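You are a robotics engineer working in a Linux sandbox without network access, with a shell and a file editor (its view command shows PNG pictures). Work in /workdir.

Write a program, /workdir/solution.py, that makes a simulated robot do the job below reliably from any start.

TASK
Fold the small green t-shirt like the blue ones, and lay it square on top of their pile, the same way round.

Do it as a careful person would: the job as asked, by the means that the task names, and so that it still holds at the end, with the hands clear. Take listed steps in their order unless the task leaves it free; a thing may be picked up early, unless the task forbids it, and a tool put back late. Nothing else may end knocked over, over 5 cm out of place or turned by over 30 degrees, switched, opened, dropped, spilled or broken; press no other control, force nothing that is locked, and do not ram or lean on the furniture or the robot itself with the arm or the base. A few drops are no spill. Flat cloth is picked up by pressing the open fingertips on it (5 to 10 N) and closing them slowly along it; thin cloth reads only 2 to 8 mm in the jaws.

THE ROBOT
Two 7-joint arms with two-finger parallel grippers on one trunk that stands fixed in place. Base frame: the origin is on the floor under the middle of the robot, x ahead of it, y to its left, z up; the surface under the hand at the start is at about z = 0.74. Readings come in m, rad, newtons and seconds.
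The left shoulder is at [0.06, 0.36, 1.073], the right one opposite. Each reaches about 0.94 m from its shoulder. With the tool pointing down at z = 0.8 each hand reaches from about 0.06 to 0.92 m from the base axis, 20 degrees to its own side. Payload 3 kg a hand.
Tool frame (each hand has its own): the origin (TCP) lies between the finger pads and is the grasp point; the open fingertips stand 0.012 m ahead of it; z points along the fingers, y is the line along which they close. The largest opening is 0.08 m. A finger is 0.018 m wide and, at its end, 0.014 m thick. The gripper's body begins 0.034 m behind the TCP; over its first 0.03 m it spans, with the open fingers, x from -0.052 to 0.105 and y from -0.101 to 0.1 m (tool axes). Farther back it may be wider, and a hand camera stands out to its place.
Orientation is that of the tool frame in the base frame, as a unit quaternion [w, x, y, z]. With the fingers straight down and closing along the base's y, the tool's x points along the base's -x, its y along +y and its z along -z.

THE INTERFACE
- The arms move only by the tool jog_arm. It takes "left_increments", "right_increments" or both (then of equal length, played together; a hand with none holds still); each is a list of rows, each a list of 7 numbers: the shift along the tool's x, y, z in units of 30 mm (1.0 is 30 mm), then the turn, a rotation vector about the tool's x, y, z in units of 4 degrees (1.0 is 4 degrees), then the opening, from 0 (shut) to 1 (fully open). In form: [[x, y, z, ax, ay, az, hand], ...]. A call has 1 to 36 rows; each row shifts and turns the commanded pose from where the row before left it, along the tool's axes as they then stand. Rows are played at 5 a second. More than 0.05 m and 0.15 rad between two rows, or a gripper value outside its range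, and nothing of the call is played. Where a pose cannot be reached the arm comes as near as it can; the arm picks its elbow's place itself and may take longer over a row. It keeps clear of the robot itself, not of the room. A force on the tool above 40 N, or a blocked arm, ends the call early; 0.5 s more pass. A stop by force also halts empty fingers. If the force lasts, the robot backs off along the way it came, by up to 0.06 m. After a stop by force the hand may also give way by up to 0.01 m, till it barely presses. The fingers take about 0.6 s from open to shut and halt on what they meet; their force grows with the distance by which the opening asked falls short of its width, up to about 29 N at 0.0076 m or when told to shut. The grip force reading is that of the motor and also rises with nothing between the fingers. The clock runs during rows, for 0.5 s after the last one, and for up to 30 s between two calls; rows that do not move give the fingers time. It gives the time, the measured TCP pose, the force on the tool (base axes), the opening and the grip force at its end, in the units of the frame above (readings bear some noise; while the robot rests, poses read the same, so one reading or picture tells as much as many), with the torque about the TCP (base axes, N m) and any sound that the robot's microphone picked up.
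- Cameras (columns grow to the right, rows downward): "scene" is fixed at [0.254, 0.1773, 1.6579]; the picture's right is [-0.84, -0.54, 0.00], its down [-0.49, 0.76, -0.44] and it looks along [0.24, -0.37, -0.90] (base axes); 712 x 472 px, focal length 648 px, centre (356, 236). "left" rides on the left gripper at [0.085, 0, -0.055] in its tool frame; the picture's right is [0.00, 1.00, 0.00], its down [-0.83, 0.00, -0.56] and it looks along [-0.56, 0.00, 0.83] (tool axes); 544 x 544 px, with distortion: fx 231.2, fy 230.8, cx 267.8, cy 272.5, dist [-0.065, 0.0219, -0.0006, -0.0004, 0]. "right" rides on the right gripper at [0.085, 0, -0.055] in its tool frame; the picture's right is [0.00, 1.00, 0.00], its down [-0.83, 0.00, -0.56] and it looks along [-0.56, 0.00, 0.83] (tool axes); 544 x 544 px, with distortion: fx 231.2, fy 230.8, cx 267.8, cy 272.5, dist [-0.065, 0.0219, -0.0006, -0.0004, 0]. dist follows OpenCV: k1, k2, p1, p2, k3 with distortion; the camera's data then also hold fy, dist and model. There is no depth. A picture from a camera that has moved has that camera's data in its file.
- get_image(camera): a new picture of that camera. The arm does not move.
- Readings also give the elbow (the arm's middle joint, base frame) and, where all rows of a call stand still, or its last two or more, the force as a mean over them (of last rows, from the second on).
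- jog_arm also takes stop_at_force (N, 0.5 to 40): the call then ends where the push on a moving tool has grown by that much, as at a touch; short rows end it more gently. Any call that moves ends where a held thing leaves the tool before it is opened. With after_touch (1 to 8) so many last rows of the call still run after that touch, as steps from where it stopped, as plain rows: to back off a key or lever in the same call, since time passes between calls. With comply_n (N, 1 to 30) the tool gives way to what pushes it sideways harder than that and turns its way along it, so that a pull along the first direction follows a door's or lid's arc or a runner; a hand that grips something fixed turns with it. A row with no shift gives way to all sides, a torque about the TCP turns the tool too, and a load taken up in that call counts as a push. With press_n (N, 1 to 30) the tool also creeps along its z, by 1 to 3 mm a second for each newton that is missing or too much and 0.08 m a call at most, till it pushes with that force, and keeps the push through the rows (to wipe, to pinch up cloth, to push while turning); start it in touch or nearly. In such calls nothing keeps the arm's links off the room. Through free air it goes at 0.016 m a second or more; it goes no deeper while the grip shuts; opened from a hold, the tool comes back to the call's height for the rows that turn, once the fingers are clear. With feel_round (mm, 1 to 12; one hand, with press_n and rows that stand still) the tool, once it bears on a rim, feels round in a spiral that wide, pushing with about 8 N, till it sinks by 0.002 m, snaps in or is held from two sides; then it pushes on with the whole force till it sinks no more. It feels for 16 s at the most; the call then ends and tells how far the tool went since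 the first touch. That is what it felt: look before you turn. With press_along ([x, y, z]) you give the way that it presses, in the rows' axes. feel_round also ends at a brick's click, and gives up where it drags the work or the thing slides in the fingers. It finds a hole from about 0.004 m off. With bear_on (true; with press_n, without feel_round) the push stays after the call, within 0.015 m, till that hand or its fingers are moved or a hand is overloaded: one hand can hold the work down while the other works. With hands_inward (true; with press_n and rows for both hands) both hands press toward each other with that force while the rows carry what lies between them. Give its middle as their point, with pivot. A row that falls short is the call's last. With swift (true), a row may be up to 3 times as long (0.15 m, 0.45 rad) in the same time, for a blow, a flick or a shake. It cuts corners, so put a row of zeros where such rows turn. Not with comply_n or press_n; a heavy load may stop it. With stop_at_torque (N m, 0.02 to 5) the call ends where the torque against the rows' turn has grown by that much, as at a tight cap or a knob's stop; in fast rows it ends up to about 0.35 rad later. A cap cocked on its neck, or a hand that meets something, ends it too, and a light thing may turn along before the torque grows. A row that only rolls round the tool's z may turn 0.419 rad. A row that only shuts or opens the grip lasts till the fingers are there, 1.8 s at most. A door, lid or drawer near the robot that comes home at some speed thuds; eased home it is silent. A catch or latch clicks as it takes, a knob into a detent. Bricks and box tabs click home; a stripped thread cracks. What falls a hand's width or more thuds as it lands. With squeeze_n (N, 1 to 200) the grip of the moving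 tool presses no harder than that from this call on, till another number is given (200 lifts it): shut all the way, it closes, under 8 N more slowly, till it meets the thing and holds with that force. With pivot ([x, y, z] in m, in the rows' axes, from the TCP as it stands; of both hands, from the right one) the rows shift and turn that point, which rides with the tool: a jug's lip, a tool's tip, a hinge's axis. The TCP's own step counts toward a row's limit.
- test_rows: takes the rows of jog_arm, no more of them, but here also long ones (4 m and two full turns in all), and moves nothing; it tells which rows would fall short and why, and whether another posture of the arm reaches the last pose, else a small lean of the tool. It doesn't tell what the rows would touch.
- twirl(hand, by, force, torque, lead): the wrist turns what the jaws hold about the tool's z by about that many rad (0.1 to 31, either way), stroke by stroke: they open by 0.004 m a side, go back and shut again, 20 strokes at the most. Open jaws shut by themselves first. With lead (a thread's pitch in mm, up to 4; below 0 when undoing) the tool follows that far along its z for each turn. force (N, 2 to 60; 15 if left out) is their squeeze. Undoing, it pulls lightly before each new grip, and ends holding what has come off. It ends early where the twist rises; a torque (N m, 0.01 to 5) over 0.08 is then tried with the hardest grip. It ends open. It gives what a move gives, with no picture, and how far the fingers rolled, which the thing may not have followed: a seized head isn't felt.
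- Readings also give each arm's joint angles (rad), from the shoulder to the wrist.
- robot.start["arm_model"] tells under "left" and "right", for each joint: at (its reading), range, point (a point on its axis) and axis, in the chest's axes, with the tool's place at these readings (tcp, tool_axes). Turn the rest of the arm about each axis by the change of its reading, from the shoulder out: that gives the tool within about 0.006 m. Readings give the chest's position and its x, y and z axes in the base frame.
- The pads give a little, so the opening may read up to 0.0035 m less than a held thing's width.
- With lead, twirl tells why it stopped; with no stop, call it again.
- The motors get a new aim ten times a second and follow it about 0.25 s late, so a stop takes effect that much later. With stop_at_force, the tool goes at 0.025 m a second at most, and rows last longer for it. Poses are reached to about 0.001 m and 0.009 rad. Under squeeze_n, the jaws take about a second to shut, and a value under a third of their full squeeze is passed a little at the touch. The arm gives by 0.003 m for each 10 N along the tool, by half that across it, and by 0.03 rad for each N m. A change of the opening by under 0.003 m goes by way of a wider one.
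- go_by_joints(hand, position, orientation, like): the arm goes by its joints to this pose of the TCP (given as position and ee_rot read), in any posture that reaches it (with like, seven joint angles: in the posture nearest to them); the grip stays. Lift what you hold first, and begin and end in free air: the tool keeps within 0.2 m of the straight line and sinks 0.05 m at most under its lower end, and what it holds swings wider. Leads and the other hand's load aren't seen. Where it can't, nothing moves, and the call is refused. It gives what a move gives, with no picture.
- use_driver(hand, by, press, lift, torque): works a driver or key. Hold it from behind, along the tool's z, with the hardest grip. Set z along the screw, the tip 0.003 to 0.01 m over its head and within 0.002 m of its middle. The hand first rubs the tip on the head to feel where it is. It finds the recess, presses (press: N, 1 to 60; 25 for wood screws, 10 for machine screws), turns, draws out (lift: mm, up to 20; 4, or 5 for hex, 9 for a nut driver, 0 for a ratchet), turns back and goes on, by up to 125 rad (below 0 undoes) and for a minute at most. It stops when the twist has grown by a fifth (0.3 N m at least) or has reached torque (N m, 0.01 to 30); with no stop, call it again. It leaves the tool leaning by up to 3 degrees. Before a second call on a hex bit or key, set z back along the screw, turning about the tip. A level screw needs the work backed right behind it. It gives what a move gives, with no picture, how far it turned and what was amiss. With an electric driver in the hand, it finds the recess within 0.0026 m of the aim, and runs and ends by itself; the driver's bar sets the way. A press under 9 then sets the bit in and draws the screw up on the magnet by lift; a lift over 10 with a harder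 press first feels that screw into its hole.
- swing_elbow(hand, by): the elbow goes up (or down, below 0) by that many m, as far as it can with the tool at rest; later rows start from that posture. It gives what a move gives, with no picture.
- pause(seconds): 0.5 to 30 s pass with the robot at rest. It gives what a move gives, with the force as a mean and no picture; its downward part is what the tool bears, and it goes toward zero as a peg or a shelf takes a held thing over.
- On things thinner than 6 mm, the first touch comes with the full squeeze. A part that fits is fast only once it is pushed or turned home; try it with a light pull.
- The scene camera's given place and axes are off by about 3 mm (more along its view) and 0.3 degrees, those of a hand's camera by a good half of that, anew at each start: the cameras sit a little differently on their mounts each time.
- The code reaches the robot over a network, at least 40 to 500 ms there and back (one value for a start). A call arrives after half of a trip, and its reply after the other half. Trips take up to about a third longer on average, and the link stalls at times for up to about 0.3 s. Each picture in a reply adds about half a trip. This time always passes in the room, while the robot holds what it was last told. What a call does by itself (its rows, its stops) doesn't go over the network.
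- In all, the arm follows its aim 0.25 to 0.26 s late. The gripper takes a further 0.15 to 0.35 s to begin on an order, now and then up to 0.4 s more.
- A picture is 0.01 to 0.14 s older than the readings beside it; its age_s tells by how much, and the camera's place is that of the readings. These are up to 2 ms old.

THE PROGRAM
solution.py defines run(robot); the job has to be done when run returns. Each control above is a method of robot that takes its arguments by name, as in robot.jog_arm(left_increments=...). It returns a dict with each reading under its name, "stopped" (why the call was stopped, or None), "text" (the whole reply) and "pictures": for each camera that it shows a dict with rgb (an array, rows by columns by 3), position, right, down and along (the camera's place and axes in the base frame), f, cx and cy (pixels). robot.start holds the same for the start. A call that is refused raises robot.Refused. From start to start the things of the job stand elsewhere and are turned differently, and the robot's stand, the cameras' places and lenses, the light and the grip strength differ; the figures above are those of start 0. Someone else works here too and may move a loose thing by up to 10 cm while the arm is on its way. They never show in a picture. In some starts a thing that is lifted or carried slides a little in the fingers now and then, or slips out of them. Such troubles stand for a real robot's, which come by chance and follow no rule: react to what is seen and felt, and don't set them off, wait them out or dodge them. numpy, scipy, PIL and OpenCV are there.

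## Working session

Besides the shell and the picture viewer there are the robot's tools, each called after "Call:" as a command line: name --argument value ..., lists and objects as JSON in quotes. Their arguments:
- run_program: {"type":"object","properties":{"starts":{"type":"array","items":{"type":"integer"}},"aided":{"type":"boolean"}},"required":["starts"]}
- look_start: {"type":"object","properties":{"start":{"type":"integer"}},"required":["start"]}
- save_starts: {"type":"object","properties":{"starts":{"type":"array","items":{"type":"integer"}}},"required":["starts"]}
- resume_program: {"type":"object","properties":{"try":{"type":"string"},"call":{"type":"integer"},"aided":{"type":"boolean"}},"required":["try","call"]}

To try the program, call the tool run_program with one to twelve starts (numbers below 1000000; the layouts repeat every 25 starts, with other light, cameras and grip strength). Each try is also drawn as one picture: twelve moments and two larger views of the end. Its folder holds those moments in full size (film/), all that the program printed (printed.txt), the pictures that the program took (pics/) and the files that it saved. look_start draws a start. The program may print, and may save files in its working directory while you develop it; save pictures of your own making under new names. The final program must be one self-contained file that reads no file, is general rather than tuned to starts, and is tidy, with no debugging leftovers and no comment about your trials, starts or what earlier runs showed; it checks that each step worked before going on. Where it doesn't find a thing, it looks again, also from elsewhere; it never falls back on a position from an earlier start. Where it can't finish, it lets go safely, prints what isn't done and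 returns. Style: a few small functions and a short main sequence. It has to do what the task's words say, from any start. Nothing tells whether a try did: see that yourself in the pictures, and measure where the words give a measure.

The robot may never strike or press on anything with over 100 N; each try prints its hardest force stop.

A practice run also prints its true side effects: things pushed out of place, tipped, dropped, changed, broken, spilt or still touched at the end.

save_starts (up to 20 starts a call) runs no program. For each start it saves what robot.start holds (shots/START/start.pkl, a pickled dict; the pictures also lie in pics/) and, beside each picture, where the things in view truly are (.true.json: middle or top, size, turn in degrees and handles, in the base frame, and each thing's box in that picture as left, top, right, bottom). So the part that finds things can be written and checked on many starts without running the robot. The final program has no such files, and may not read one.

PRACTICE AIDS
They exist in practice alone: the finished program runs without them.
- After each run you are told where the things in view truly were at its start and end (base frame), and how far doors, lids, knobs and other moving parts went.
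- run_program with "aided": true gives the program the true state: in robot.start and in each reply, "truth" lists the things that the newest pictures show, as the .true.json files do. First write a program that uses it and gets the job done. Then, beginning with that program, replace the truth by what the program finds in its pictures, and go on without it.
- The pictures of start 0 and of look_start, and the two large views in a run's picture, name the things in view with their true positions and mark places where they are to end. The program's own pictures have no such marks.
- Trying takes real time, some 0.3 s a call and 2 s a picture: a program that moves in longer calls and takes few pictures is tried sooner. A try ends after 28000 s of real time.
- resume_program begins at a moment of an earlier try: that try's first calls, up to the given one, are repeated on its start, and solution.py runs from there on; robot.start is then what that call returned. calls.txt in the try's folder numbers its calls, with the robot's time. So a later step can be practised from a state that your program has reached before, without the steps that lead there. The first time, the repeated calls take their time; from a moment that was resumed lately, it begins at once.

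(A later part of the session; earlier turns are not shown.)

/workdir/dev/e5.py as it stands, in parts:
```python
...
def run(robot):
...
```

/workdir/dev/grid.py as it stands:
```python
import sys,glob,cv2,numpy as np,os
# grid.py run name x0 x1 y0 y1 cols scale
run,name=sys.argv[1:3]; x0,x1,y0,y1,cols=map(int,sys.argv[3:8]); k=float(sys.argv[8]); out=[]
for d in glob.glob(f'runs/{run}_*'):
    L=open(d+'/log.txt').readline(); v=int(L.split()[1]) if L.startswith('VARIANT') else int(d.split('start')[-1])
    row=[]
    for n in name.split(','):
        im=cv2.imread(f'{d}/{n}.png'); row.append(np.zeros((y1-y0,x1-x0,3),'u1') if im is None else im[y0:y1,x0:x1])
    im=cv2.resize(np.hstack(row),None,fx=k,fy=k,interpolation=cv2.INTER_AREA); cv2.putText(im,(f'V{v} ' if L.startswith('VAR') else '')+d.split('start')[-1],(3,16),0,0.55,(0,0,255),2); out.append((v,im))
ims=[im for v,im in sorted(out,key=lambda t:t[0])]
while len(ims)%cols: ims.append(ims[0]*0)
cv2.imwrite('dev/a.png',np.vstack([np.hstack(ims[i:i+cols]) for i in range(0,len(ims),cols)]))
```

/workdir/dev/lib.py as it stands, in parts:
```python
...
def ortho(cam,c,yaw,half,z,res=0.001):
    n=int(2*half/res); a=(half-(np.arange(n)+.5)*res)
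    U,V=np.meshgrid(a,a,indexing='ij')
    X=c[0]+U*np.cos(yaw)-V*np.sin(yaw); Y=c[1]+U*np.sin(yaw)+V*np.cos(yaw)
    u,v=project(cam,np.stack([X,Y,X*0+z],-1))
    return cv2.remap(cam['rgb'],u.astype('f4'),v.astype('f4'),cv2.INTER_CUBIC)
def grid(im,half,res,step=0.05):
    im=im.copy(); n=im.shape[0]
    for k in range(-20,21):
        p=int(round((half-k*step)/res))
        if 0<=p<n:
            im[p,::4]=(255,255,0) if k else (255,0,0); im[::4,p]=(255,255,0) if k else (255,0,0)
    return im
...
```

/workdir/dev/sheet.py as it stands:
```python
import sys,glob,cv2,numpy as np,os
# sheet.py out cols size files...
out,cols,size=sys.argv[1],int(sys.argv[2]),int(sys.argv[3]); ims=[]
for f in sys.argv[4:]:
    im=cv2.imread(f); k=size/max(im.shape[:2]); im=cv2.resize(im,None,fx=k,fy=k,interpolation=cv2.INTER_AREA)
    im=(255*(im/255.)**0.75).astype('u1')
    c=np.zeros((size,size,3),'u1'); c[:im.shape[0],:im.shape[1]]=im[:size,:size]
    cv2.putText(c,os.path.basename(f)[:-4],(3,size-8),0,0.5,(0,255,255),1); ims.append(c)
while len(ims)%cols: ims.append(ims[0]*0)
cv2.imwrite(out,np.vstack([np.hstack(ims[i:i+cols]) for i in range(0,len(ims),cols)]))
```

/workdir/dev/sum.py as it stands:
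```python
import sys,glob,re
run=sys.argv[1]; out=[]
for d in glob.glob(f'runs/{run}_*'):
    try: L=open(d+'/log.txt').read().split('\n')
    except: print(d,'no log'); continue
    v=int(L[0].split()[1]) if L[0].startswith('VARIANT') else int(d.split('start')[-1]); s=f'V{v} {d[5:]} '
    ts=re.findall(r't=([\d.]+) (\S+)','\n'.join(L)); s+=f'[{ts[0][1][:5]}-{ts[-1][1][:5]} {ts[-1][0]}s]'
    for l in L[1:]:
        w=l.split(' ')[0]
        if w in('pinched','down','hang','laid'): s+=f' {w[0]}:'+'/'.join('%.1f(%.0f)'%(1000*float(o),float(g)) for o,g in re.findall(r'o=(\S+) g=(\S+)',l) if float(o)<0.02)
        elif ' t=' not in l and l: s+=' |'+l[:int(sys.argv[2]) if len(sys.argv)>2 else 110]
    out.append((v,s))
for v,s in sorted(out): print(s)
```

```bash
cd /workdir && python3 dev/sum.py 008 && ls runs/008_start11 runs/008_start11/pics runs/008_start11/film && python3 dev/grid.py 008 packet,final 0 300 0 300 3 1; nproc; free -g
```

```text
V0 008_start72 [18:46-19:13 101.3s] p:1.9(43)/2.1(45) d:1.9(43)/2.1(45) p:2.4(45)/3.2(45) d:2.4(45)/3.2(44) |strip 0.4433 0.1571 |top_z 0.775 0.748 p:7.6(6)/2.9(45) d:7.3(4)/2.9(45) |packet 0.2234 0.1598 |top_z 0.789 0.754 |SHORT {'right': 0.011} [] p:7.7(7) h:4.3(45) l:4.2(46) |top_z 0.828 0.795
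V1 008_start122 [18:46-19:11 81.1s] p:2.5(28)/3.1(27) d:2.4(28)/3.1(27) p:3.0(28)/6.6(3) d:3.0(29)/2.9(28) |strip 0.4451 0.1525 |top_z 0.765 0.747 |SHORT {'left': 0.008, 'right': 0.006} [] p:7.6(3)/2.9(29) d:2.5(28)/2.9(28) |packet 0.2207 0.159 |top_z 0.779 0.753 |SHORT {'right': 0.011} [] p:7.2(17) h:7.1(17) l:6.6(16) |top_z 0.841 0.797
V2 008_start11 [18:46-19:09 77.8s] p:2.3(32)/2.2(33) d:2.3(32)/2.2(33) p:1.8(29)/2.4(33) d:1.7(29)/2.4(33) |strip 0.4378 0.1609 |top_z 0.778 0.747 p:3.5(31)/3.2(29) d:3.4(31)/3.2(29) |packet 0.2166 0.1632 |top_z 0.785 0.753 |SHORT {'right': 0.011} [] p:8.4(30) h:8.5(28) l:7.9(27) |top_z 0.863 0.798
V3 008_start61 [18:46-19:09 86.3s] p:4.0(27)/2.7(26) d:4.0(27)/2.7(26) p:2.5(25)/2.5(26) d:2.5(26)/2.4(26) |strip 0.4441 0.1632 |top_z 0.77 0.747 p:3.4(26)/2.5(26) d:3.4(26)/2.5(25) |packet 0.2238 0.1664 |top_z 0.778 0.753 |SHORT {'right': 0.01} [] p:14.3(5) h:7.4(32) l:7.3(30) |top_z 0.867 0.798
V4 008_start22 [18:46-19:13 101.1s] p:3.5(33)/2.7(33) d:3.5(33)/2.6(33) p:2.2(33)/3.4(33) d:2.2(33)/3.3(33) |strip 0.4419 0.1641 |top_z 0.772 0.747 p:3.6(33)/3.8(33) d:3.6(33)/3.9(33) |packet 0.2145 0.1652 |top_z 0.786 0.754 |SHORT {'right': 0.015} [] p:7.0(5) h:3.2(33) l:3.4(33) |top_z 0.847 0.799
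V5 008_start147 [18:46-19:13 94.3s] p:4.0(25)/2.6(25) d:4.0(24)/2.6(25) p:2.5(24)/2.4(25) d:2.5(25)/2.4(25) |strip 0.4444 0.1509 |top_z 0.781 0.747 p:3.1(25)/6.6(4) d:3.1(25)/3.2(25) |packet 0.2221 0.1538 |top_z 0.792 0.754 |SHORT {'right': 0.012} [] p:6.1(19) h:5.6(19) l:4.7(16) |top_z 0.821 0.797
V6 008_start136 [18:46-19:14 91.9s] p:2.2(37)/2.7(37) d:2.2(37)/2.7(37) p:2.8(37)/5.8(7) d:2.8(36)/5.1(6) |strip 0.4432 0.1625 |top_z 0.771 0.747 p:3.0(37)/3.2(37) d:3.0(36)/3.3(37) |packet 0.2176 0.1647 |top_z 0.776 0.753 |SHORT {'right': 0.014} [] p:8.1(36) h:7.7(35) l:5.4(25) |top_z 0.838 0.799
V7 008_start36 [18:46-19:08 77.3s] p:2.4(27)/4.0(3) d:2.4(26)/2.7(27) p:3.4(27)/2.2(26) d:3.0(27)/2.2(27) |strip 0.4435 0.1631 |top_z 0.77 0.747 p:3.3(26)/3.0(27) d:3.3(27)/3.0(27) |packet 0.2183 0.1658 |top_z 0.774 0.752 |SHORT {'right': 0.012} [] p:8.9(10) h:8.1(8) l:6.6(5) |top_z 0.829 0.799
V8 008_start97 [18:47-19:13 96.2s] p:3.0(37)/2.2(37) d:2.9(37)/2.0(37) p:1.9(37)/3.5(37) d:1.9(37)/3.8(37) |strip 0.4447 0.1705 |top_z 0.785 0.747 |STOP stopped in row 7 (right hand): the held thing left the tool; the commanded pose is now the measured one p:6.1(0)/6.8(1) d:3.0(37)/4.0(37) |packet 0.216 0.1728 |top_z 0.777 0.753 |SHORT {'right': 0.012} [] p:6.9(17) h:6.7(16) l:6.0(14) |top_z 0.836 0.791
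V9 008_start47 [18:47-19:08 78.2s] p:2.5(43)/2.6(43) d:2.4(43)/2.6(43) p:2.1(43)/2.2(40) d:2.1(43)/2.2(40) |strip 0.4425 0.1663 |top_z 0.769 0.747 p:3.5(43)/3.1(43) d:3.5(43)/3.1(43) |packet 0.2179 0.1668 |top_z 0.787 0.753 |SHORT {'right': 0.013} [] p:6.4(16) h:6.3(16) l:4.7(43) |top_z 0.821 0.794
V10 008_start111 [18:47-19:15 101.5s] p:3.4(36)/1.8(37) d:3.4(36)/1.8(37) p:3.1(34)/2.7(37) d:3.1(34)/2.7(37) |strip 0.446 0.1638 |top_z 0.77 0.747 p:6.6(7)/3.4(37) d:6.4(7)/2.9(37) |packet 0.2298 0.166 |top_z 0.793 0.754 |SHORT {'right': 0.015} [] p:8.5(24) h:8.5(24) l:8.2(22) |top_z 0.864 0.8
V11 008_start86 [18:47-19:10 79.5s] p:2.1(27)/3.8(3) d:2.0(27)/2.5(27) p:4.6(4)/2.3(27) d:3.5(27)/2.3(27) |strip 0.4429 0.1601 |top_z 0.774 0.747 p:3.1(27)/2.5(27) d:3.1(27)/2.9(27) |packet 0.2239 0.1648 |top_z 0.778 0.753 |SHORT {'right': 0.012} [] p:7.7(8) h:7.1(8) l:7.1(8) |top_z 0.849 0.8
runs/008_start11:
calls.txt
film
film.png
final.png
log.txt
packet.png
pics
printed.txt
side-1.png
side1.png
solution.py

runs/008_start11/film:
00_0s.png
01_7s.png
02_14s.png
03_19s.png
04_28s.png
05_36s.png
06_53s.png
07_61s.png
08_66s.png
09_71s.png
10_78s.png
11_78s.png

runs/008_start11/pics:
000_left.json
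000_left.png
000_right.json
000_right.png
000_scene.json
000_scene.png
002_left.json
002_left.png
003_right.json
003_right.png
011_left.json
011_left.png
013_right.json
013_right.png
021_left.json
021_left.png
022_right.json
022_right.png
023_right.json
023_right.png
031_left.json
031_left.png
032_right.json
032_right.png
033_right.json
033_right.png
039_right.json
039_right.png
041_left.json
041_left.png
042_right.json
042_right.png
045_right.json
045_right.png
047_right.json
047_right.png
051_right.json
051_right.png
052_right.json
052_right.png
2
               total        used        free      shared  buff/cache   available
Mem:               3           0           3           0           0           3
Swap:              0           0           0
```

View /workdir/dev/a.png

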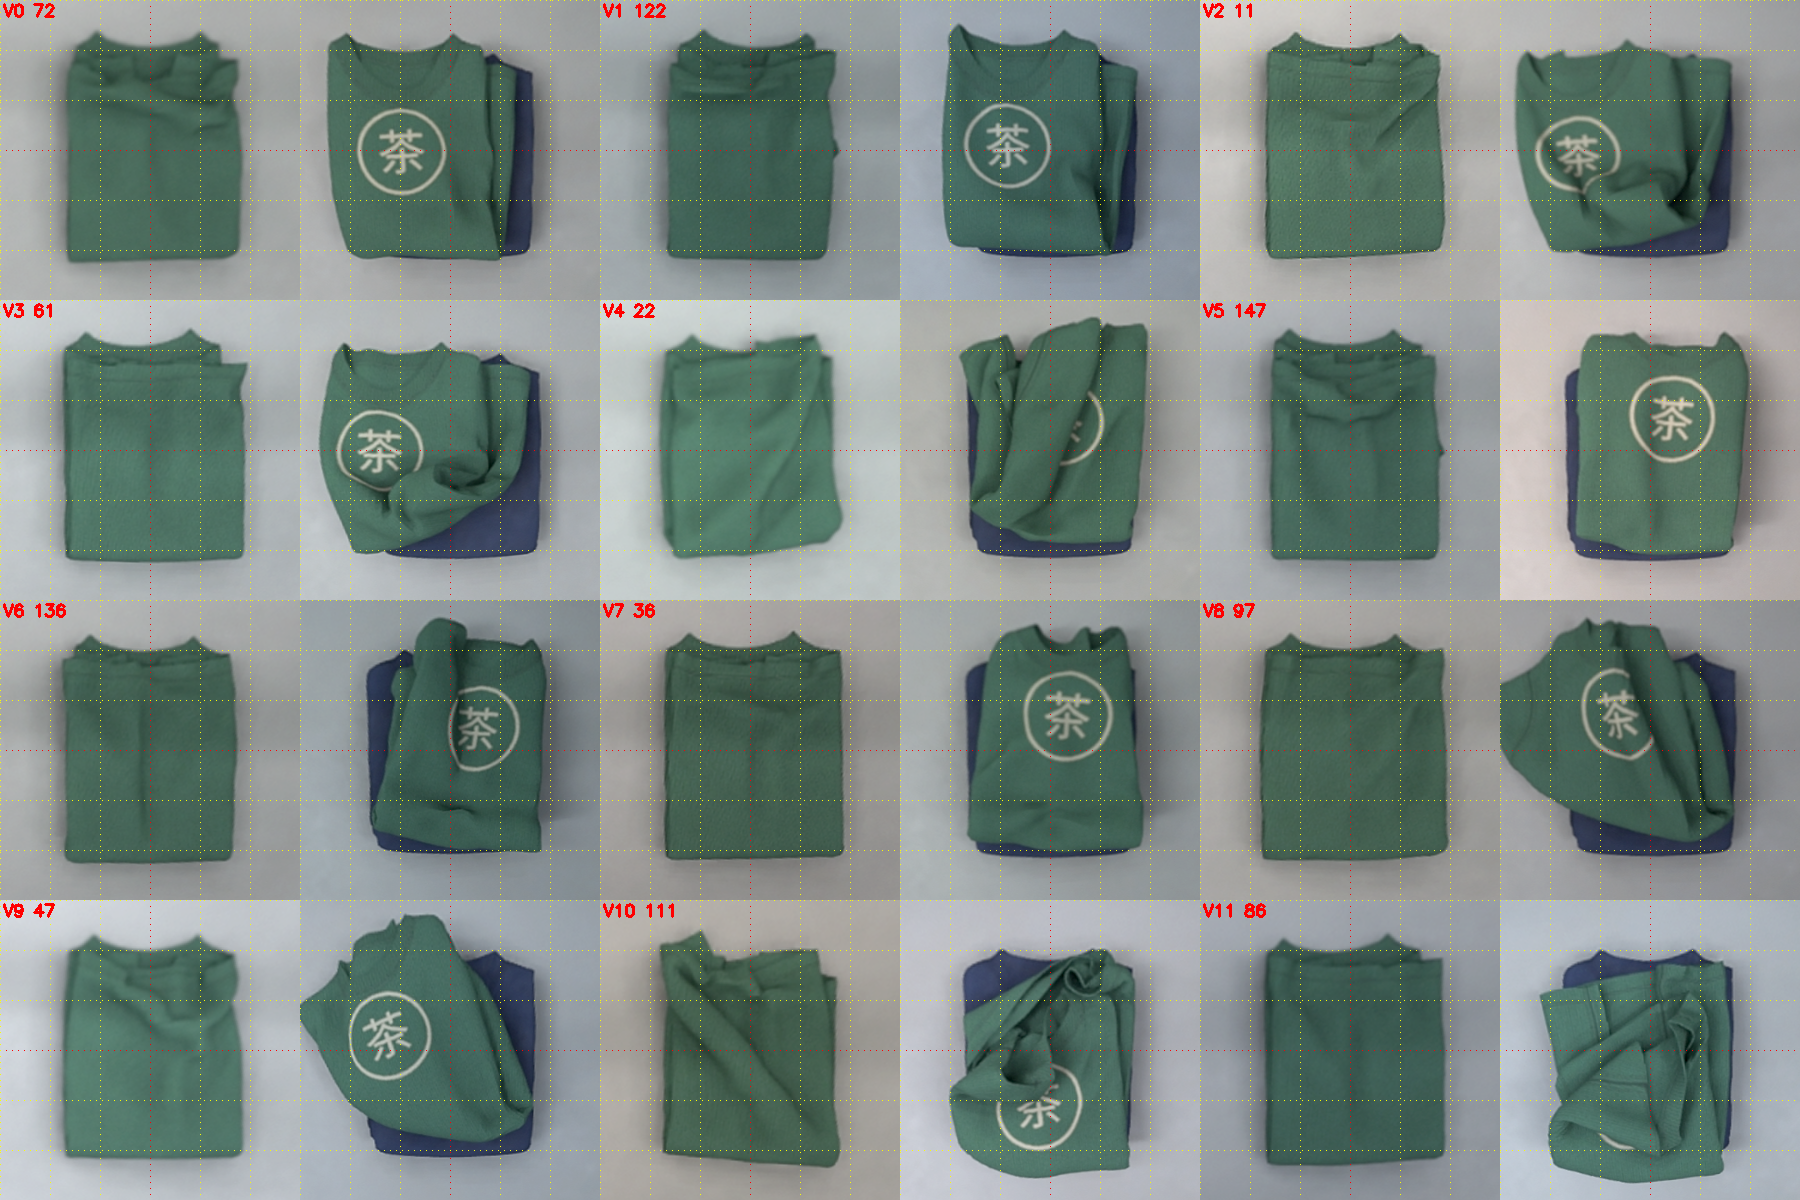

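```bash
cd /workdir && for s in 22 147 136 36; do ls runs/008_start$s/pics/*.png | tail -7; done > /tmp/l.txt; python3 - <<'E'
import subprocess
L=open('/tmp/l.txt').read().split()
sel=[f for i,f in enumerate(L) if i%7 in (0,1,2,3,4)]
subprocess.run(['python3','dev/sheet.py','dev/a.png','5','380']+sel)
E
```

```text
(no output)
```

View /workdir/dev/a.png

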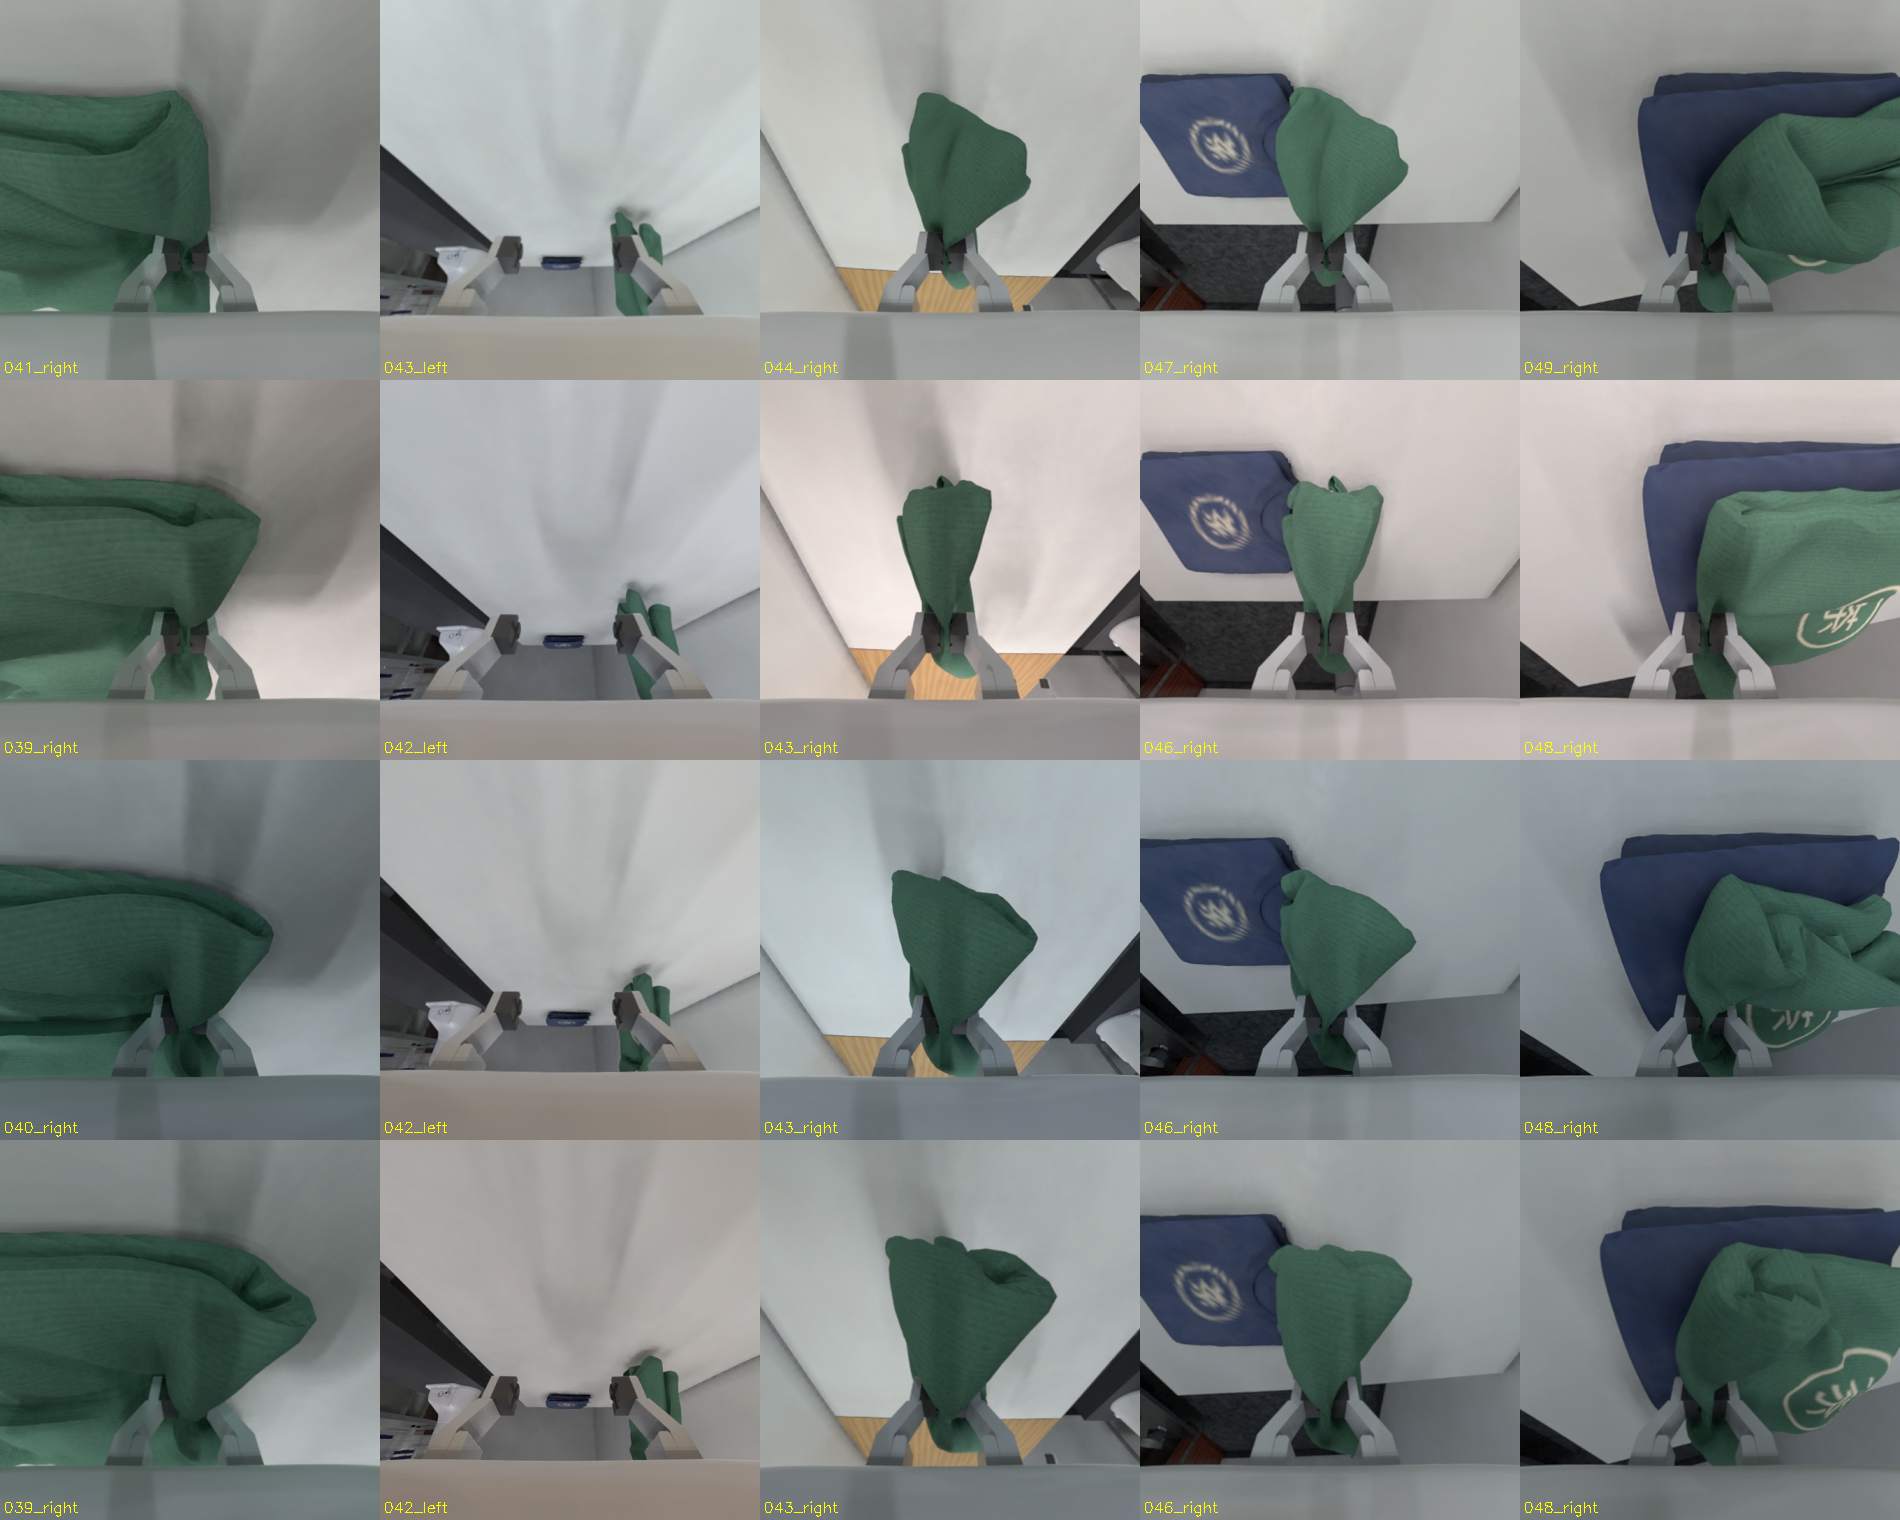

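```bash
cd /workdir && cat dev/e2.py dev/reach.py dev/lib.py; cat runs/005_start12/printed.txt | head -60; python3 - <<'E'
import json,glob,pickle,numpy as np
for s in range(25):
    f=glob.glob(f'shots/{s}/pics/*scene*.true.json')+glob.glob(f'shots/{s}/pics/*.true.json')
    things={}
    for g in f:
        d=json.load(open(g))
        d=d if isinstance(d,list) else d.get('things',d)
        for t in d: things[t['name']]=t
    print(s,[(n[:14],np.round(t['centre'][:2],3).tolist(),t.get('yaw')) for n,t in things.items() if 'shirt' in n])
E
```

```text
def test(a,tag,path):
    rows=a.rows(path,0.2,0.5)
    try: r=a.robot.test_rows(**rows); print(tag,'->',r['text'][:400].replace('\n',' / '))
    except Exception as e: print(tag,'EXC',e)
def run(robot):
    a=Arms(robot)
    m,_=top_view([robot.start['pictures']['left']],'green',0.743); c=MAP[m].mean(0)
    c=np.array(robot.start['truth'][0]['centre'][:2])
    a.move([{'left':look_pose(c+[0,0.15]),'right':look_pose(c-[0,0.15])}]); a.show('look')
    pics=[a.picture(h) for h in HANDS]
    t0=time.time()
    m,k=top_view(pics,'green',0.743); f,e=flat_shirt(largest_patch(m)); print(f.origin,np.degrees(f.yaw),e,time.time()-t0)
    p=f.local(outline(largest_patch(m))); print(p.min(0),p.max(0))
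    debug_view('flat',pics,f,0.743)
    for s,near,far in((-1,'left','right'),(1,'right','left')):
        test(a,f'side{s}',[{near:f.pose(-0.2,s*0.155,h),far:f.pose(0.085,s*0.23,h)} for h in(0.1,0.003)]+[{near:f.pose(-0.2,s*0.02,h),far:f.pose(0.085,-s*0.06,h)} for h in(0.01,0.1)])
    for w,lean in((0.065,0),(0.055,0),(0.055,0.15),(0.055,0.3),(0.045,0.3)):
        test(a,f'hem w{w} lean{lean}',[{'left':f.pose(u,w,h,-np.pi/2,0,lean),'right':f.pose(u,-w,h,np.pi/2,0,-lean)} for u,h in((-0.21,0.15),(-0.21,0.003),(0,0.2),(0.2,0.02))])
    w,lean=0.055,0.3
    a.move([{'left':f.pose(u,w,h,-np.pi/2,0,lean),'right':f.pose(u,-w,h,np.pi/2,0,-lean)} for u,h in((-0.21,0.05),)]); a.show('hem'); print(a.state['text'])
    a.picture('scene')
import pickle,json,numpy as np
for i in range(25):
    t=json.load(open(f'shots/{i}/pics/000_scene.true.json'))['things']
    C=np.array(t[0]['corners'])[:,:2]; c=np.array(t[0]['centre'][:2])
    hem=C[np.argsort(C[:,0])[:2]]; hem=hem[np.argsort(hem[:,1])]
    W=(hem[1]-hem[0])/np.linalg.norm(hem[1]-hem[0]); U=np.array([W[1],-W[0]]); o=hem.mean(0)+0.226*U
    P=lambda u,w:o+u*U+w*W
    L=np.array([.06,.36]);R=np.array([.06,-.36]); d=lambda a,b:np.linalg.norm(a-b)
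    py=np.radians(t[1]['yaw']+90); pu=np.array([np.cos(py),np.sin(py)]); pw=np.array([-pu[1],pu[0]]); pc=np.array(t[1]['centre'][:2])
    print(i,'c',o.round(3),'yaw %.0f'%np.degrees(np.arctan2(U[1],U[0])),'pyaw %.0f'%np.degrees(py),
     '| Rfold L@hem %.2f R@slv %.2f-%.2f'%(d(P(-.195,-.155),L),d(P(.08,-.23),R),d(P(.08,.06),R)),
     '| Lfold R@hem %.2f L@slv %.2f-%.2f'%(d(P(-.195,.155),R),d(P(.08,.23),L),d(P(.08,-.06),L)),
     '| half L %.2f-%.2f R %.2f-%.2f'%(d(P(-.215,.065),L),d(P(.21,.065),L),d(P(-.215,-.065),R),d(P(.21,-.065),R)),
     '| pick %.2f'%d(P(0,0),R),'| pile near %.2f right %.2f far %.2f'%(d(pc-.1*pu,R),d(pc-.08*pw,R),d(pc+.16*pu,R)), 'gap %.2f'%d(P(.11,-.26),pc))
import pickle,json,numpy as np,cv2
def project(cam,P):
    d=np.asarray(P,float)-np.asarray(cam['position'])
    z=d@np.asarray(cam['along']); x=d@np.asarray(cam['right'])/z; y=d@np.asarray(cam['down'])/z
    ok=z>0.02
    if 'dist' in cam:
        k1,k2,p1,p2,k3=cam['dist']; r2=x*x+y*y; ok&=r2<3.5
        g=1+k1*r2+k2*r2*r2+k3*r2**3
        x,y=x*g+2*p1*x*y+p2*(r2+2*x*x),y*g+p1*(r2+2*y*y)+2*p2*x*y
    u=cam['cx']+cam['f']*x; v=cam['cy']+cam.get('fy',cam['f'])*y
    return np.where(ok,u,-1),np.where(ok,v,-1)
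def ortho(cam,c,yaw,half,z,res=0.001):
    n=int(2*half/res); a=(half-(np.arange(n)+.5)*res)
    U,V=np.meshgrid(a,a,indexing='ij')
    X=c[0]+U*np.cos(yaw)-V*np.sin(yaw); Y=c[1]+U*np.sin(yaw)+V*np.cos(yaw)
    u,v=project(cam,np.stack([X,Y,X*0+z],-1))
    return cv2.remap(cam['rgb'],u.astype('f4'),v.astype('f4'),cv2.INTER_CUBIC)
def grid(im,half,res,step=0.05):
    im=im.copy(); n=im.shape[0]
    for k in range(-20,21):
        p=int(round((half-k*step)/res))
        if 0<=p<n:
            im[p,::4]=(255,255,0) if k else (255,0,0); im[::4,p]=(255,255,0) if k else (255,0,0)
    return im
def loadpic(p):
    c=json.load(open(p+'.json')); c['rgb']=cv2.imread(p+'.png')[...,::-1].copy(); return c
look t=1.8 17:55:17 | l [0.4999, 0.2656, 1.1127] F[0.0, -0.3, 0.4] o=0.0802 g=0.1 | r [0.499, -0.0341, 1.1117] F[-0.2, -0.6, -0.8] o=0.0801 g=0.0
[0.45027395 0.11576639] 1.6864451170889485 0.0006300425446379201 0.5487115383148193
[-0.22128582 -0.2552397 ] [0.22140353 0.25312885]
side-1 -> every row is in reach
side1 -> every row is in reach
hem w0.065 lean0 -> right hand would fall short: row 6 (row 6: the arm would meet the other arm; short by 0.038 m and 0.0 rad; another posture of the arm reaches the last pose)
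hem w0.055 lean0 -> left hand would fall short: row 4, 5, 6 (row 4: the arm would meet the robot's body; short by 0.012 m and 0.052 rad; another posture of the arm reaches the last pose)
hem w0.055 lean0.15 -> left hand would fall short: row 4, 5, 6, 7 (row 4: joint 2, 4 at its end (1 is at the shoulder); short by 0.021 m and 0.087 rad; another posture of the arm reaches the last pose) / right hand would fall short: row 6 (row 6: the arm would meet the other arm; short by 0.038 m and 0.0 rad; another posture of the arm reaches the last pose)
hem w0.055 lean0.3 -> left hand would fall short: row 4, 5, 6 (row 4: joint 2, 4 at its end (1 is at the shoulder); short by 0.05 m and 0.227 rad; another posture of the arm reaches the last pose)
hem w0.045 lean0.3 -> left hand would fall short: row 4, 5, 6 (row 4: joint 2, 4 at its end (1 is at the shoulder); short by 0.046 m and 0.209 rad; another posture of the arm reaches the last pose)
hem t=10.6 17:55:43 | l [0.2375, 0.168, 0.802] F[0.9, -0.5, 0.6] o=0.0802 g=0.1 | r [0.2428, 0.0522, 0.8039] F[-0.5, 0.3, -0.5] o=0.0801 g=0.1
t: 10.6
left_position: [0.2375, 0.168, 0.802]
left_ee_rot: [0.107, 0.689, 0.709, -0.107]
left_force: [0.9, -0.5, 0.6]
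left_wrist_torque: [0.0, -0.02, 0.03]
left_opening: 0.0802
left_grasp_force: 0.1
left_joint angles: [-0.726, -0.138, 1.772, 2.964, 1.979, 0.302, -2.436]
left_elbow: [0.0682, 0.2586, 1.3821]
right_position: [0.2428, 0.0522, 0.8039]
right_ee_rot: [-0.105, 0.708, -0.69, -0.109]
right_force: [-0.5, 0.3, -0.5]
right_wrist_torque: [0.03, -0.06, -0.02]
right_opening: 0.0801
right_grasp_force: 0.1
right_joint angles: [0.609, 0.36, 0.562, 2.67, 0.41, -0.119, -0.897]
right_elbow: [0.1786, -0.2235, 1.3458]
left joints allow a turn about the tool's z of: [1.396, -4.538]
right joints allow a turn about the tool's z of: [1.396, -4.189]
chest position: [-0.0, 0.0, 1.0729]
chest axes: [[1.0, 0.0, 0.0001], [0.0, 1.0, 0.0], [-0.0001, 0.0, 1.0]]
0 [('small green t-', [0.496, 0.048], None), ('folded blue t-', [0.428, -0.394], -118.0)]
1 [('small green t-', [0.511, 0.053], None), ('folded blue t-', [0.546, -0.324], -117.0)]
2 [('small green t-', [0.542, 0.006], None), ('folded blue t-', [0.441, -0.414], -71.0)]
3 [('small green t-', [0.494, 0.133], None), ('folded blue t-', [0.54, -0.328], -114.0)]
4 [('small green t-', [0.558, -0.02], None), ('folded blue t-', [0.582, -0.529], -101.0)]
5 [('small green t-', [0.584, 0.101], None), ('folded blue t-', [0.496, -0.372], -83.0)]
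6 [('small green t-', [0.509, 0.071], None), ('folded blue t-', [0.549, -0.306], -83.0)]
7 [('small green t-', [0.626, 0.09], None), ('folded blue t-', [0.509, -0.364], -89.0)]
8 [('small green t-', [0.542, 0.051], None), ('folded blue t-', [0.42, -0.391], -96.0)]
9 [('small green t-', [0.476, 0.037], None), ('folded blue t-', [0.468, -0.367], -84.0)]
10 [('small green t-', [0.66, 0.181], None), ('folded blue t-', [0.673, -0.359], -67.0)]
11 [('small green t-', [0.544, -0.025], None), ('folded blue t-', [0.543, -0.493], -98.0)]
12 [('small green t-', [0.458, 0.116], None), ('folded blue t-', [0.423, -0.352], -72.0)]
13 [('small green t-', [0.502, 0.004], None), ('folded blue t-', [0.531, -0.428], -107.0)]
14 [('small green t-', [0.485, 0.0], None), ('folded blue t-', [0.491, -0.429], -120.0)]
15 [('small green t-', [0.545, -0.069], None), ('folded blue t-', [0.502, -0.535], -60.0)]
16 [('small green t-', [0.597, 0.107], None), ('folded blue t-', [0.644, -0.348], -125.0)]
17 [('small green t-', [0.527, 0.028], None), ('folded blue t-', [0.452, -0.494], -93.0)]
18 [('small green t-', [0.486, 0.041], None), ('folded blue t-', [0.431, -0.454], -114.0)]
19 [('small green t-', [0.555, 0.122], None), ('folded blue t-', [0.564, -0.412], -102.0)]
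20 [('small green t-', [0.543, 0.009], None), ('folded blue t-', [0.404, -0.386], -108.0)]
21 [('small green t-', [0.469, 0.032], None), ('folded blue t-', [0.559, -0.415], -60.0)]
22 [('small green t-', [0.536, 0.025], None), ('folded blue t-', [0.501, -0.506], -94.0)]
23 [('small green t-', [0.521, 0.072], None), ('folded blue t-', [0.421, -0.369], -109.0)]
24 [('small green t-', [0.548, 0.093], None), ('folded blue t-', [0.54, -0.399], -123.0)]
```

```bash
cd /workdir && python3 dev/reach.py; python3 - <<'E'
import pickle,numpy as np
np.set_printoptions(precision=3,suppress=True)
s=pickle.load(open('shots/0/start.pkl','rb'))
print(s.keys())
print(s['arm_model'])
for i in range(25):
    s=pickle.load(open(f'shots/{i}/start.pkl','rb'))
    print(i,s['chest position'],s['left_position'],s['right_position'])
E
cat shots/0/pics/000_scene.true.json | tr -d ' \n' | head -c 2000
```

```text
0 c [0.49  0.049] yaw -8 pyaw -25 | Rfold L@hem 0.49 R@slv 0.51-0.69 | Lfold R@hem 0.64 L@slv 0.55-0.63 | half L 0.31-0.70 R 0.43-0.70 | pick 0.59 | pile near 0.27 right 0.34 far 0.51 gap 0.23
1 c [0.506 0.054] yaw -2 pyaw -25 | Rfold L@hem 0.52 R@slv 0.55-0.71 | Lfold R@hem 0.63 L@slv 0.54-0.64 | half L 0.33-0.70 R 0.42-0.74 | pick 0.61 | pile near 0.39 right 0.45 far 0.62 gap 0.14
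2 c [0.537 0.006] yaw -4 pyaw 21 | Rfold L@hem 0.57 R@slv 0.56-0.70 | Lfold R@hem 0.61 L@slv 0.59-0.69 | half L 0.38-0.75 R 0.41-0.74 | pick 0.60 | pile near 0.30 right 0.42 far 0.52 gap 0.25
3 c [0.489 0.132] yaw 8 pyaw -21 | Rfold L@hem 0.48 R@slv 0.61-0.75 | Lfold R@hem 0.65 L@slv 0.47-0.59 | half L 0.28-0.64 R 0.46-0.79 | pick 0.65 | pile near 0.38 right 0.44 far 0.62 gap 0.25
4 c [ 0.553 -0.022] yaw 15 pyaw -8 | Rfold L@hem 0.67 R@slv 0.64-0.69 | Lfold R@hem 0.51 L@slv 0.53-0.72 | half L 0.46-0.73 R 0.37-0.78 | pick 0.60 | pile near 0.44 right 0.56 far 0.70 gap 0.32
5 c [0.578 0.1  ] yaw 16 pyaw 10 | Rfold L@hem 0.60 R@slv 0.71-0.79 | Lfold R@hem 0.62 L@slv 0.53-0.68 | half L 0.39-0.72 R 0.47-0.87 | pick 0.69 | pile near 0.33 right 0.45 far 0.58 gap 0.38
6 c [0.504 0.072] yaw -2 pyaw 9 | Rfold L@hem 0.50 R@slv 0.55-0.72 | Lfold R@hem 0.64 L@slv 0.53-0.63 | half L 0.32-0.69 R 0.44-0.74 | pick 0.62 | pile near 0.38 right 0.49 far 0.64 gap 0.14
7 c [0.621 0.092] yaw -19 pyaw 3 | Rfold L@hem 0.48 R@slv 0.60-0.81 | Lfold R@hem 0.79 L@slv 0.72-0.71 | half L 0.40-0.83 R 0.57-0.80 | pick 0.72 | pile near 0.34 right 0.45 far 0.60 gap 0.23
8 c [0.537 0.049] yaw 16 pyaw -3 | Rfold L@hem 0.61 R@slv 0.65-0.73 | Lfold R@hem 0.56 L@slv 0.50-0.67 | half L 0.40-0.69 R 0.41-0.81 | pick 0.63 | pile near 0.25 right 0.36 far 0.51 gap 0.37
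9 c [0.47  0.036] yaw -2 pyaw 9 | Rfold L@hem 0.52 R@slv 0.51-0.67 | Lfold R@hem 0.60 L@slv 0.51-0.62 | half L 0.32-0.68 R 0.39-0.70 | pick 0.57 | pile near 0.30 right 0.42 far 0.55 gap 0.19
10 c [0.654 0.182] yaw -12 pyaw 25 | Rfold L@hem 0.47 R@slv 0.69-0.90 | Lfold R@hem 0.85 L@slv 0.72-0.71 | half L 0.40-0.83 R 0.64-0.90 | pick 0.80 | pile near 0.52 right 0.64 far 0.75 gap 0.27
11 c [ 0.539 -0.025] yaw 3 pyaw -6 | Rfold L@hem 0.62 R@slv 0.58-0.68 | Lfold R@hem 0.55 L@slv 0.57-0.71 | half L 0.42-0.75 R 0.37-0.75 | pick 0.58 | pile near 0.39 right 0.51 far 0.65 gap 0.25
12 c [0.453 0.116] yaw 2 pyaw 20 | Rfold L@hem 0.45 R@slv 0.54-0.72 | Lfold R@hem 0.65 L@slv 0.47-0.56 | half L 0.26-0.63 R 0.44-0.73 | pick 0.62 | pile near 0.26 right 0.39 far 0.51 gap 0.27
13 c [0.496 0.005] yaw -6 pyaw -14 | Rfold L@hem 0.54 R@slv 0.51-0.67 | Lfold R@hem 0.60 L@slv 0.56-0.66 | half L 0.35-0.72 R 0.39-0.70 | pick 0.57 | pile near 0.37 right 0.47 far 0.63 gap 0.17
14 c [0.479 0.   ] yaw 2 pyaw -27 | Rfold L@hem 0.57 R@slv 0.52-0.65 | Lfold R@hem 0.55 L@slv 0.51-0.65 | half L 0.36-0.69 R 0.35-0.70 | pick 0.55 | pile near 0.34 right 0.41 far 0.58 gap 0.21
15 c [ 0.54  -0.071] yaw 16 pyaw 33 | Rfold L@hem 0.72 R@slv 0.63-0.65 | Lfold R@hem 0.46 L@slv 0.53-0.74 | half L 0.50-0.73 R 0.34-0.75 | pick 0.56 | pile near 0.42 right 0.54 far 0.58 gap 0.33
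16 c [0.592 0.106] yaw 7 pyaw -32 | Rfold L@hem 0.56 R@slv 0.68-0.81 | Lfold R@hem 0.68 L@slv 0.58-0.69 | half L 0.38-0.75 R 0.50-0.86 | pick 0.71 | pile near 0.50 right 0.54 far 0.72 gap 0.23
17 c [0.521 0.029] yaw -11 pyaw -1 | Rfold L@hem 0.51 R@slv 0.52-0.70 | Lfold R@hem 0.65 L@slv 0.60-0.67 | half L 0.35-0.75 R 0.44-0.71 | pick 0.60 | pile near 0.31 right 0.44 far 0.56 gap 0.28
18 c [0.48  0.042] yaw -1 pyaw -22 | Rfold L@hem 0.52 R@slv 0.53-0.68 | Lfold R@hem 0.60 L@slv 0.51-0.63 | half L 0.32-0.68 R 0.40-0.71 | pick 0.58 | pile near 0.28 right 0.37 far 0.53 gap 0.29
19 c [0.549 0.122] yaw 1 pyaw -9 | Rfold L@hem 0.49 R@slv 0.63-0.79 | Lfold R@hem 0.70 L@slv 0.57-0.64 | half L 0.33-0.72 R 0.50-0.82 | pick 0.69 | pile near 0.40 right 0.50 far 0.66 gap 0.29
20 c [0.537 0.007] yaw 14 pyaw -15 | Rfold L@hem 0.64 R@slv 0.63-0.70 | Lfold R@hem 0.53 L@slv 0.51-0.69 | half L 0.43-0.71 R 0.38-0.78 | pick 0.60 | pile near 0.24 right 0.33 far 0.49 gap 0.36
21 c [0.464 0.032] yaw 2 pyaw 32 | Rfold L@hem 0.54 R@slv 0.52-0.66 | Lfold R@hem 0.58 L@slv 0.49-0.62 | half L 0.33-0.66 R 0.37-0.70 | pick 0.56 | pile near 0.42 right 0.55 far 0.63 gap 0.20
22 c [0.531 0.025] yaw 3 pyaw -1 | Rfold L@hem 0.57 R@slv 0.58-0.71 | Lfold R@hem 0.59 L@slv 0.55-0.68 | half L 0.38-0.73 R 0.40-0.76 | pick 0.61 | pile near 0.36 right 0.49 far 0.61 gap 0.32
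23 c [0.516 0.073] yaw -6 pyaw -16 | Rfold L@hem 0.49 R@slv 0.55-0.73 | Lfold R@hem 0.67 L@slv 0.56-0.64 | half L 0.32-0.71 R 0.45-0.74 | pick 0.63 | pile near 0.26 right 0.34 far 0.51 gap 0.26
24 c [0.543 0.094] yaw -9 pyaw -31 | Rfold L@hem 0.47 R@slv 0.57-0.76 | Lfold R@hem 0.71 L@slv 0.60-0.65 | half L 0.33-0.74 R 0.50-0.77 | pick 0.66 | pile near 0.39 right 0.44 far 0.62 gap 0.23
dict_keys(['stopped', 'text', 't', 'left_position', 'left_ee_rot', 'left_force', 'left_wrist_torque', 'left_opening', 'left_grasp_force', 'left_joint angles', 'left_elbow', 'right_position', 'right_ee_rot', 'right_force', 'right_wrist_torque', 'right_opening', 'right_grasp_force', 'right_joint angles', 'right_elbow', 'chest position', 'chest axes', 'pictures', 'arm_model'])
{'left': {'at': [0.16249, -0.28728, 0.10088, 2.65063, 0.04067, 0.7772, 0.23073], 'range': [[-2.86234, 2.86234], [-1.72788, 1.72788], [-2.86234, 2.86234], [0.10472, 3.03687], [-2.86234, 2.86234], [-0.57596, 3.12414], [-3.64774, 2.07694]], 'point': [[0.06, 0.36, 0.0], [0.06, 0.36, 0.0], [-0.0283, 0.3745, 0.3031], [0.048, 0.3535, 0.3263], [0.3666, 0.2754, 0.1104], [0.3666, 0.2754, 0.1104], [0.4523, 0.2553, 0.0034]], 'axis': [[0.0, 0.0, -1.0], [0.1618, 0.9868, 0.0], [0.2795, -0.0458, -0.959], [0.2563, 0.9662, 0.0285], [-0.6828, 0.1601, 0.7129], [0.2283, 0.9736, 0.0], [0.0, 0.0, 1.0]], 'slides': [False, False, False, False, False, False, False], 'tcp': [0.4523, 0.2553, -0.0966], 'tool_axes': [[-1.0, -0.0004, 0.0], [-0.0004, 1.0, 0.0], [0.0, 0.0, -1.0]]}, 'right': {'at': [0.09058, 0.18169, 0.07714, 2.07014, -0.01798, 0.89029, 0.1775], 'range': [[-2.86234, 2.86234], [-1.72788, 1.72788], [-2.86234, 2.86234], [0.10472, 3.03687], [-2.86234, 2.86234], [-0.57596, 3.12414], [-3.64774, 2.07694]], 'point': [[0.06, -0.36, 0.0], [0.06, -0.36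, 0.0], [0.1169, -0.3548, 0.3108], [0.1969, -0.3412, 0.2959], [0.542, -0.2807, 0.1185], [0.542, -0.2807, 0.1185], [0.6286, -0.2651, 0.0115]], 'axis': [[0.0, 0.0, 1.0], [-0.0905, 0.9959, 0.0], [0.1799, 0.0163, 0.9835], [-0.1657, 0.9861, 0.0139], [0.765, 0.1375, -0.6292], [-0.1769, 0.9842, 0.0], [0.0, 0.0, -1.0]], 'slides': [False, False, False, False, False, False, False], 'tcp': [0.6286, -0.2651, -0.0885], 'tool_axes': [[-1.0, -0.0004, 0.0], [-0.0004, 1.0, 0.0], [0.0, 0.0, -1.0]]}}
0 [-0.0001, 0.0002, 1.0731] [0.4523, 0.2555, 0.9763] [0.6288, -0.2647, 0.9844]
1 [0.0002, 0.0001, 1.073] [0.5896, 0.3369, 1.0501] [0.5101, -0.1676, 0.9923]
2 [0.0, -0.0001, 1.0731] [0.511, 0.2127, 1.0157] [0.4838, -0.2175, 1.0471]
3 [-0.0001, -0.0002, 1.0731] [0.5654, 0.353, 1.0377] [0.5278, -0.1063, 1.0545]
4 [0.0001, 0.0002, 1.073] [0.4947, 0.1478, 0.9959] [0.5615, -0.3524, 1.0751]
5 [-0.0001, -0.0002, 1.0729] [0.4935, 0.2558, 1.0532] [0.6678, -0.1827, 1.0092]
6 [-0.0, -0.0001, 1.073] [0.6023, 0.3452, 0.9818] [0.5128, -0.1191, 1.068]
7 [-0.0001, 0.0, 1.0728] [0.5532, 0.3597, 1.0423] [0.6438, -0.1582, 1.0357]
8 [0.0, 0.0002, 1.0729] [0.5709, 0.3415, 0.98] [0.5126, -0.2417, 1.0014]
9 [-0.0001, -0.0001, 1.073] [0.5287, 0.3645, 1.0391] [0.537, -0.1289, 1.0317]
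10 [-0.0001, -0.0001, 1.073] [0.5561, 0.3613, 1.0641] [0.5499, -0.146, 1.0232]
11 [-0.0, -0.0, 1.0731] [0.4998, 0.1274, 1.033] [0.5632, -0.3281, 1.0428]
12 [0.0001, 0.0, 1.0729] [0.5326, 0.3909, 1.0096] [0.5062, -0.1027, 0.977]
13 [-0.0001, 0.0, 1.0731] [0.4924, 0.2152, 0.9984] [0.4626, -0.2333, 1.0676]
14 [-0.0001, -0.0, 1.0728] [0.6046, 0.1826, 1.0495] [0.6065, -0.259, 0.9767]
15 [0.0, -0.0001, 1.0731] [0.5204, 0.0813, 0.9917] [0.5477, -0.3011, 1.0669]
16 [0.0, 0.0002, 1.0732] [0.4388, 0.2877, 0.982] [0.5624, -0.1363, 1.0624]
17 [0.0, 0.0, 1.073] [0.6261, 0.2608, 1.0748] [0.5114, -0.2555, 0.987]
18 [0.0001, -0.0002, 1.0731] [0.4782, 0.2081, 0.9906] [0.6197, -0.1896, 1.0359]
19 [-0.0, 0.0001, 1.073] [0.5702, 0.3273, 0.999] [0.5035, -0.1092, 0.9834]
20 [0.0001, 0.0, 1.0729] [0.4965, 0.1965, 1.0068] [0.6193, -0.321, 0.985]
21 [-0.0, -0.0, 1.0729] [0.6315, 0.2287, 1.0282] [0.6094, -0.2805, 0.9898]
22 [0.0001, 0.0001, 1.073] [0.5865, 0.2438, 1.0205] [0.5109, -0.2137, 1.0053]
23 [-0.0001, -0.0, 1.0729] [0.5461, 0.3019, 1.0222] [0.6376, -0.2842, 1.046]
24 [-0.0001, -0.0, 1.0731] [0.5595, 0.3019, 1.0037] [0.5299, -0.1507, 1.0296]
{"time_s":0.0,"things":[{"name":"smallgreent-shirt","centre":[0.496,0.048,0.742],"corners":[[0.244,-0.085,0.742],[0.576,-0.217,0.743],[0.644,0.283,0.743],[0.289,0.245,0.742]],"top_z":0.748,"box":[77,203,457,472]},{"name":"foldedbluet-shirt","centre":[0.419,-0.398,0.771],"size":[0.189,0.229,0.021],"yaw":-115.0,"tilt":0,"foot_top_z":[0.761,0.782],"box":[383,97,538,230]},{"name":"foldedbluet-shirt","centre":[0.428,-0.394,0.75],"size":[0.189,0.229,0.021],"yaw":-118.0,"tilt":0,"foot_top_z":[0.738,0.762],"box":[378,129,527,235]}]}
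```

```bash
cd /workdir && cat > dev/t2.py <<'E'
import sys,json,glob,pickle
sys.path.insert(0,'dev')
from core import *
from lib import ortho,grid
ims=[]
for i in range(25):
    s=pickle.load(open(f'shots/{i}/start.pkl','rb'))
    t=json.load(open(f'shots/{i}/pics/000_scene.true.json'))['things'][1]
    pic=s['pictures']['right']
    if np.linalg.norm(np.array(pic['position'][:2])-t['centre'][:2])<0.2:
        im=ortho(pic,t['centre'],np.radians(t['yaw']+90),0.15,0.782,0.00075)
        im=(255*(im/255.)**0.6).astype('u1'); im=grid(im,0.15,0.00075); cv2.putText(im,str(i),(3,16),0,0.6,(255,0,0),2); ims.append(im)
print(len(ims))
ims=ims[:8]
while len(ims)%4: ims.append(ims[0]*0)
cv2.imwrite('dev/a.png',np.vstack([np.hstack(ims[i:i+4]) for i in range(0,len(ims),4)])[...,::-1])
E
python3 dev/t2.py
```

```text
9
```

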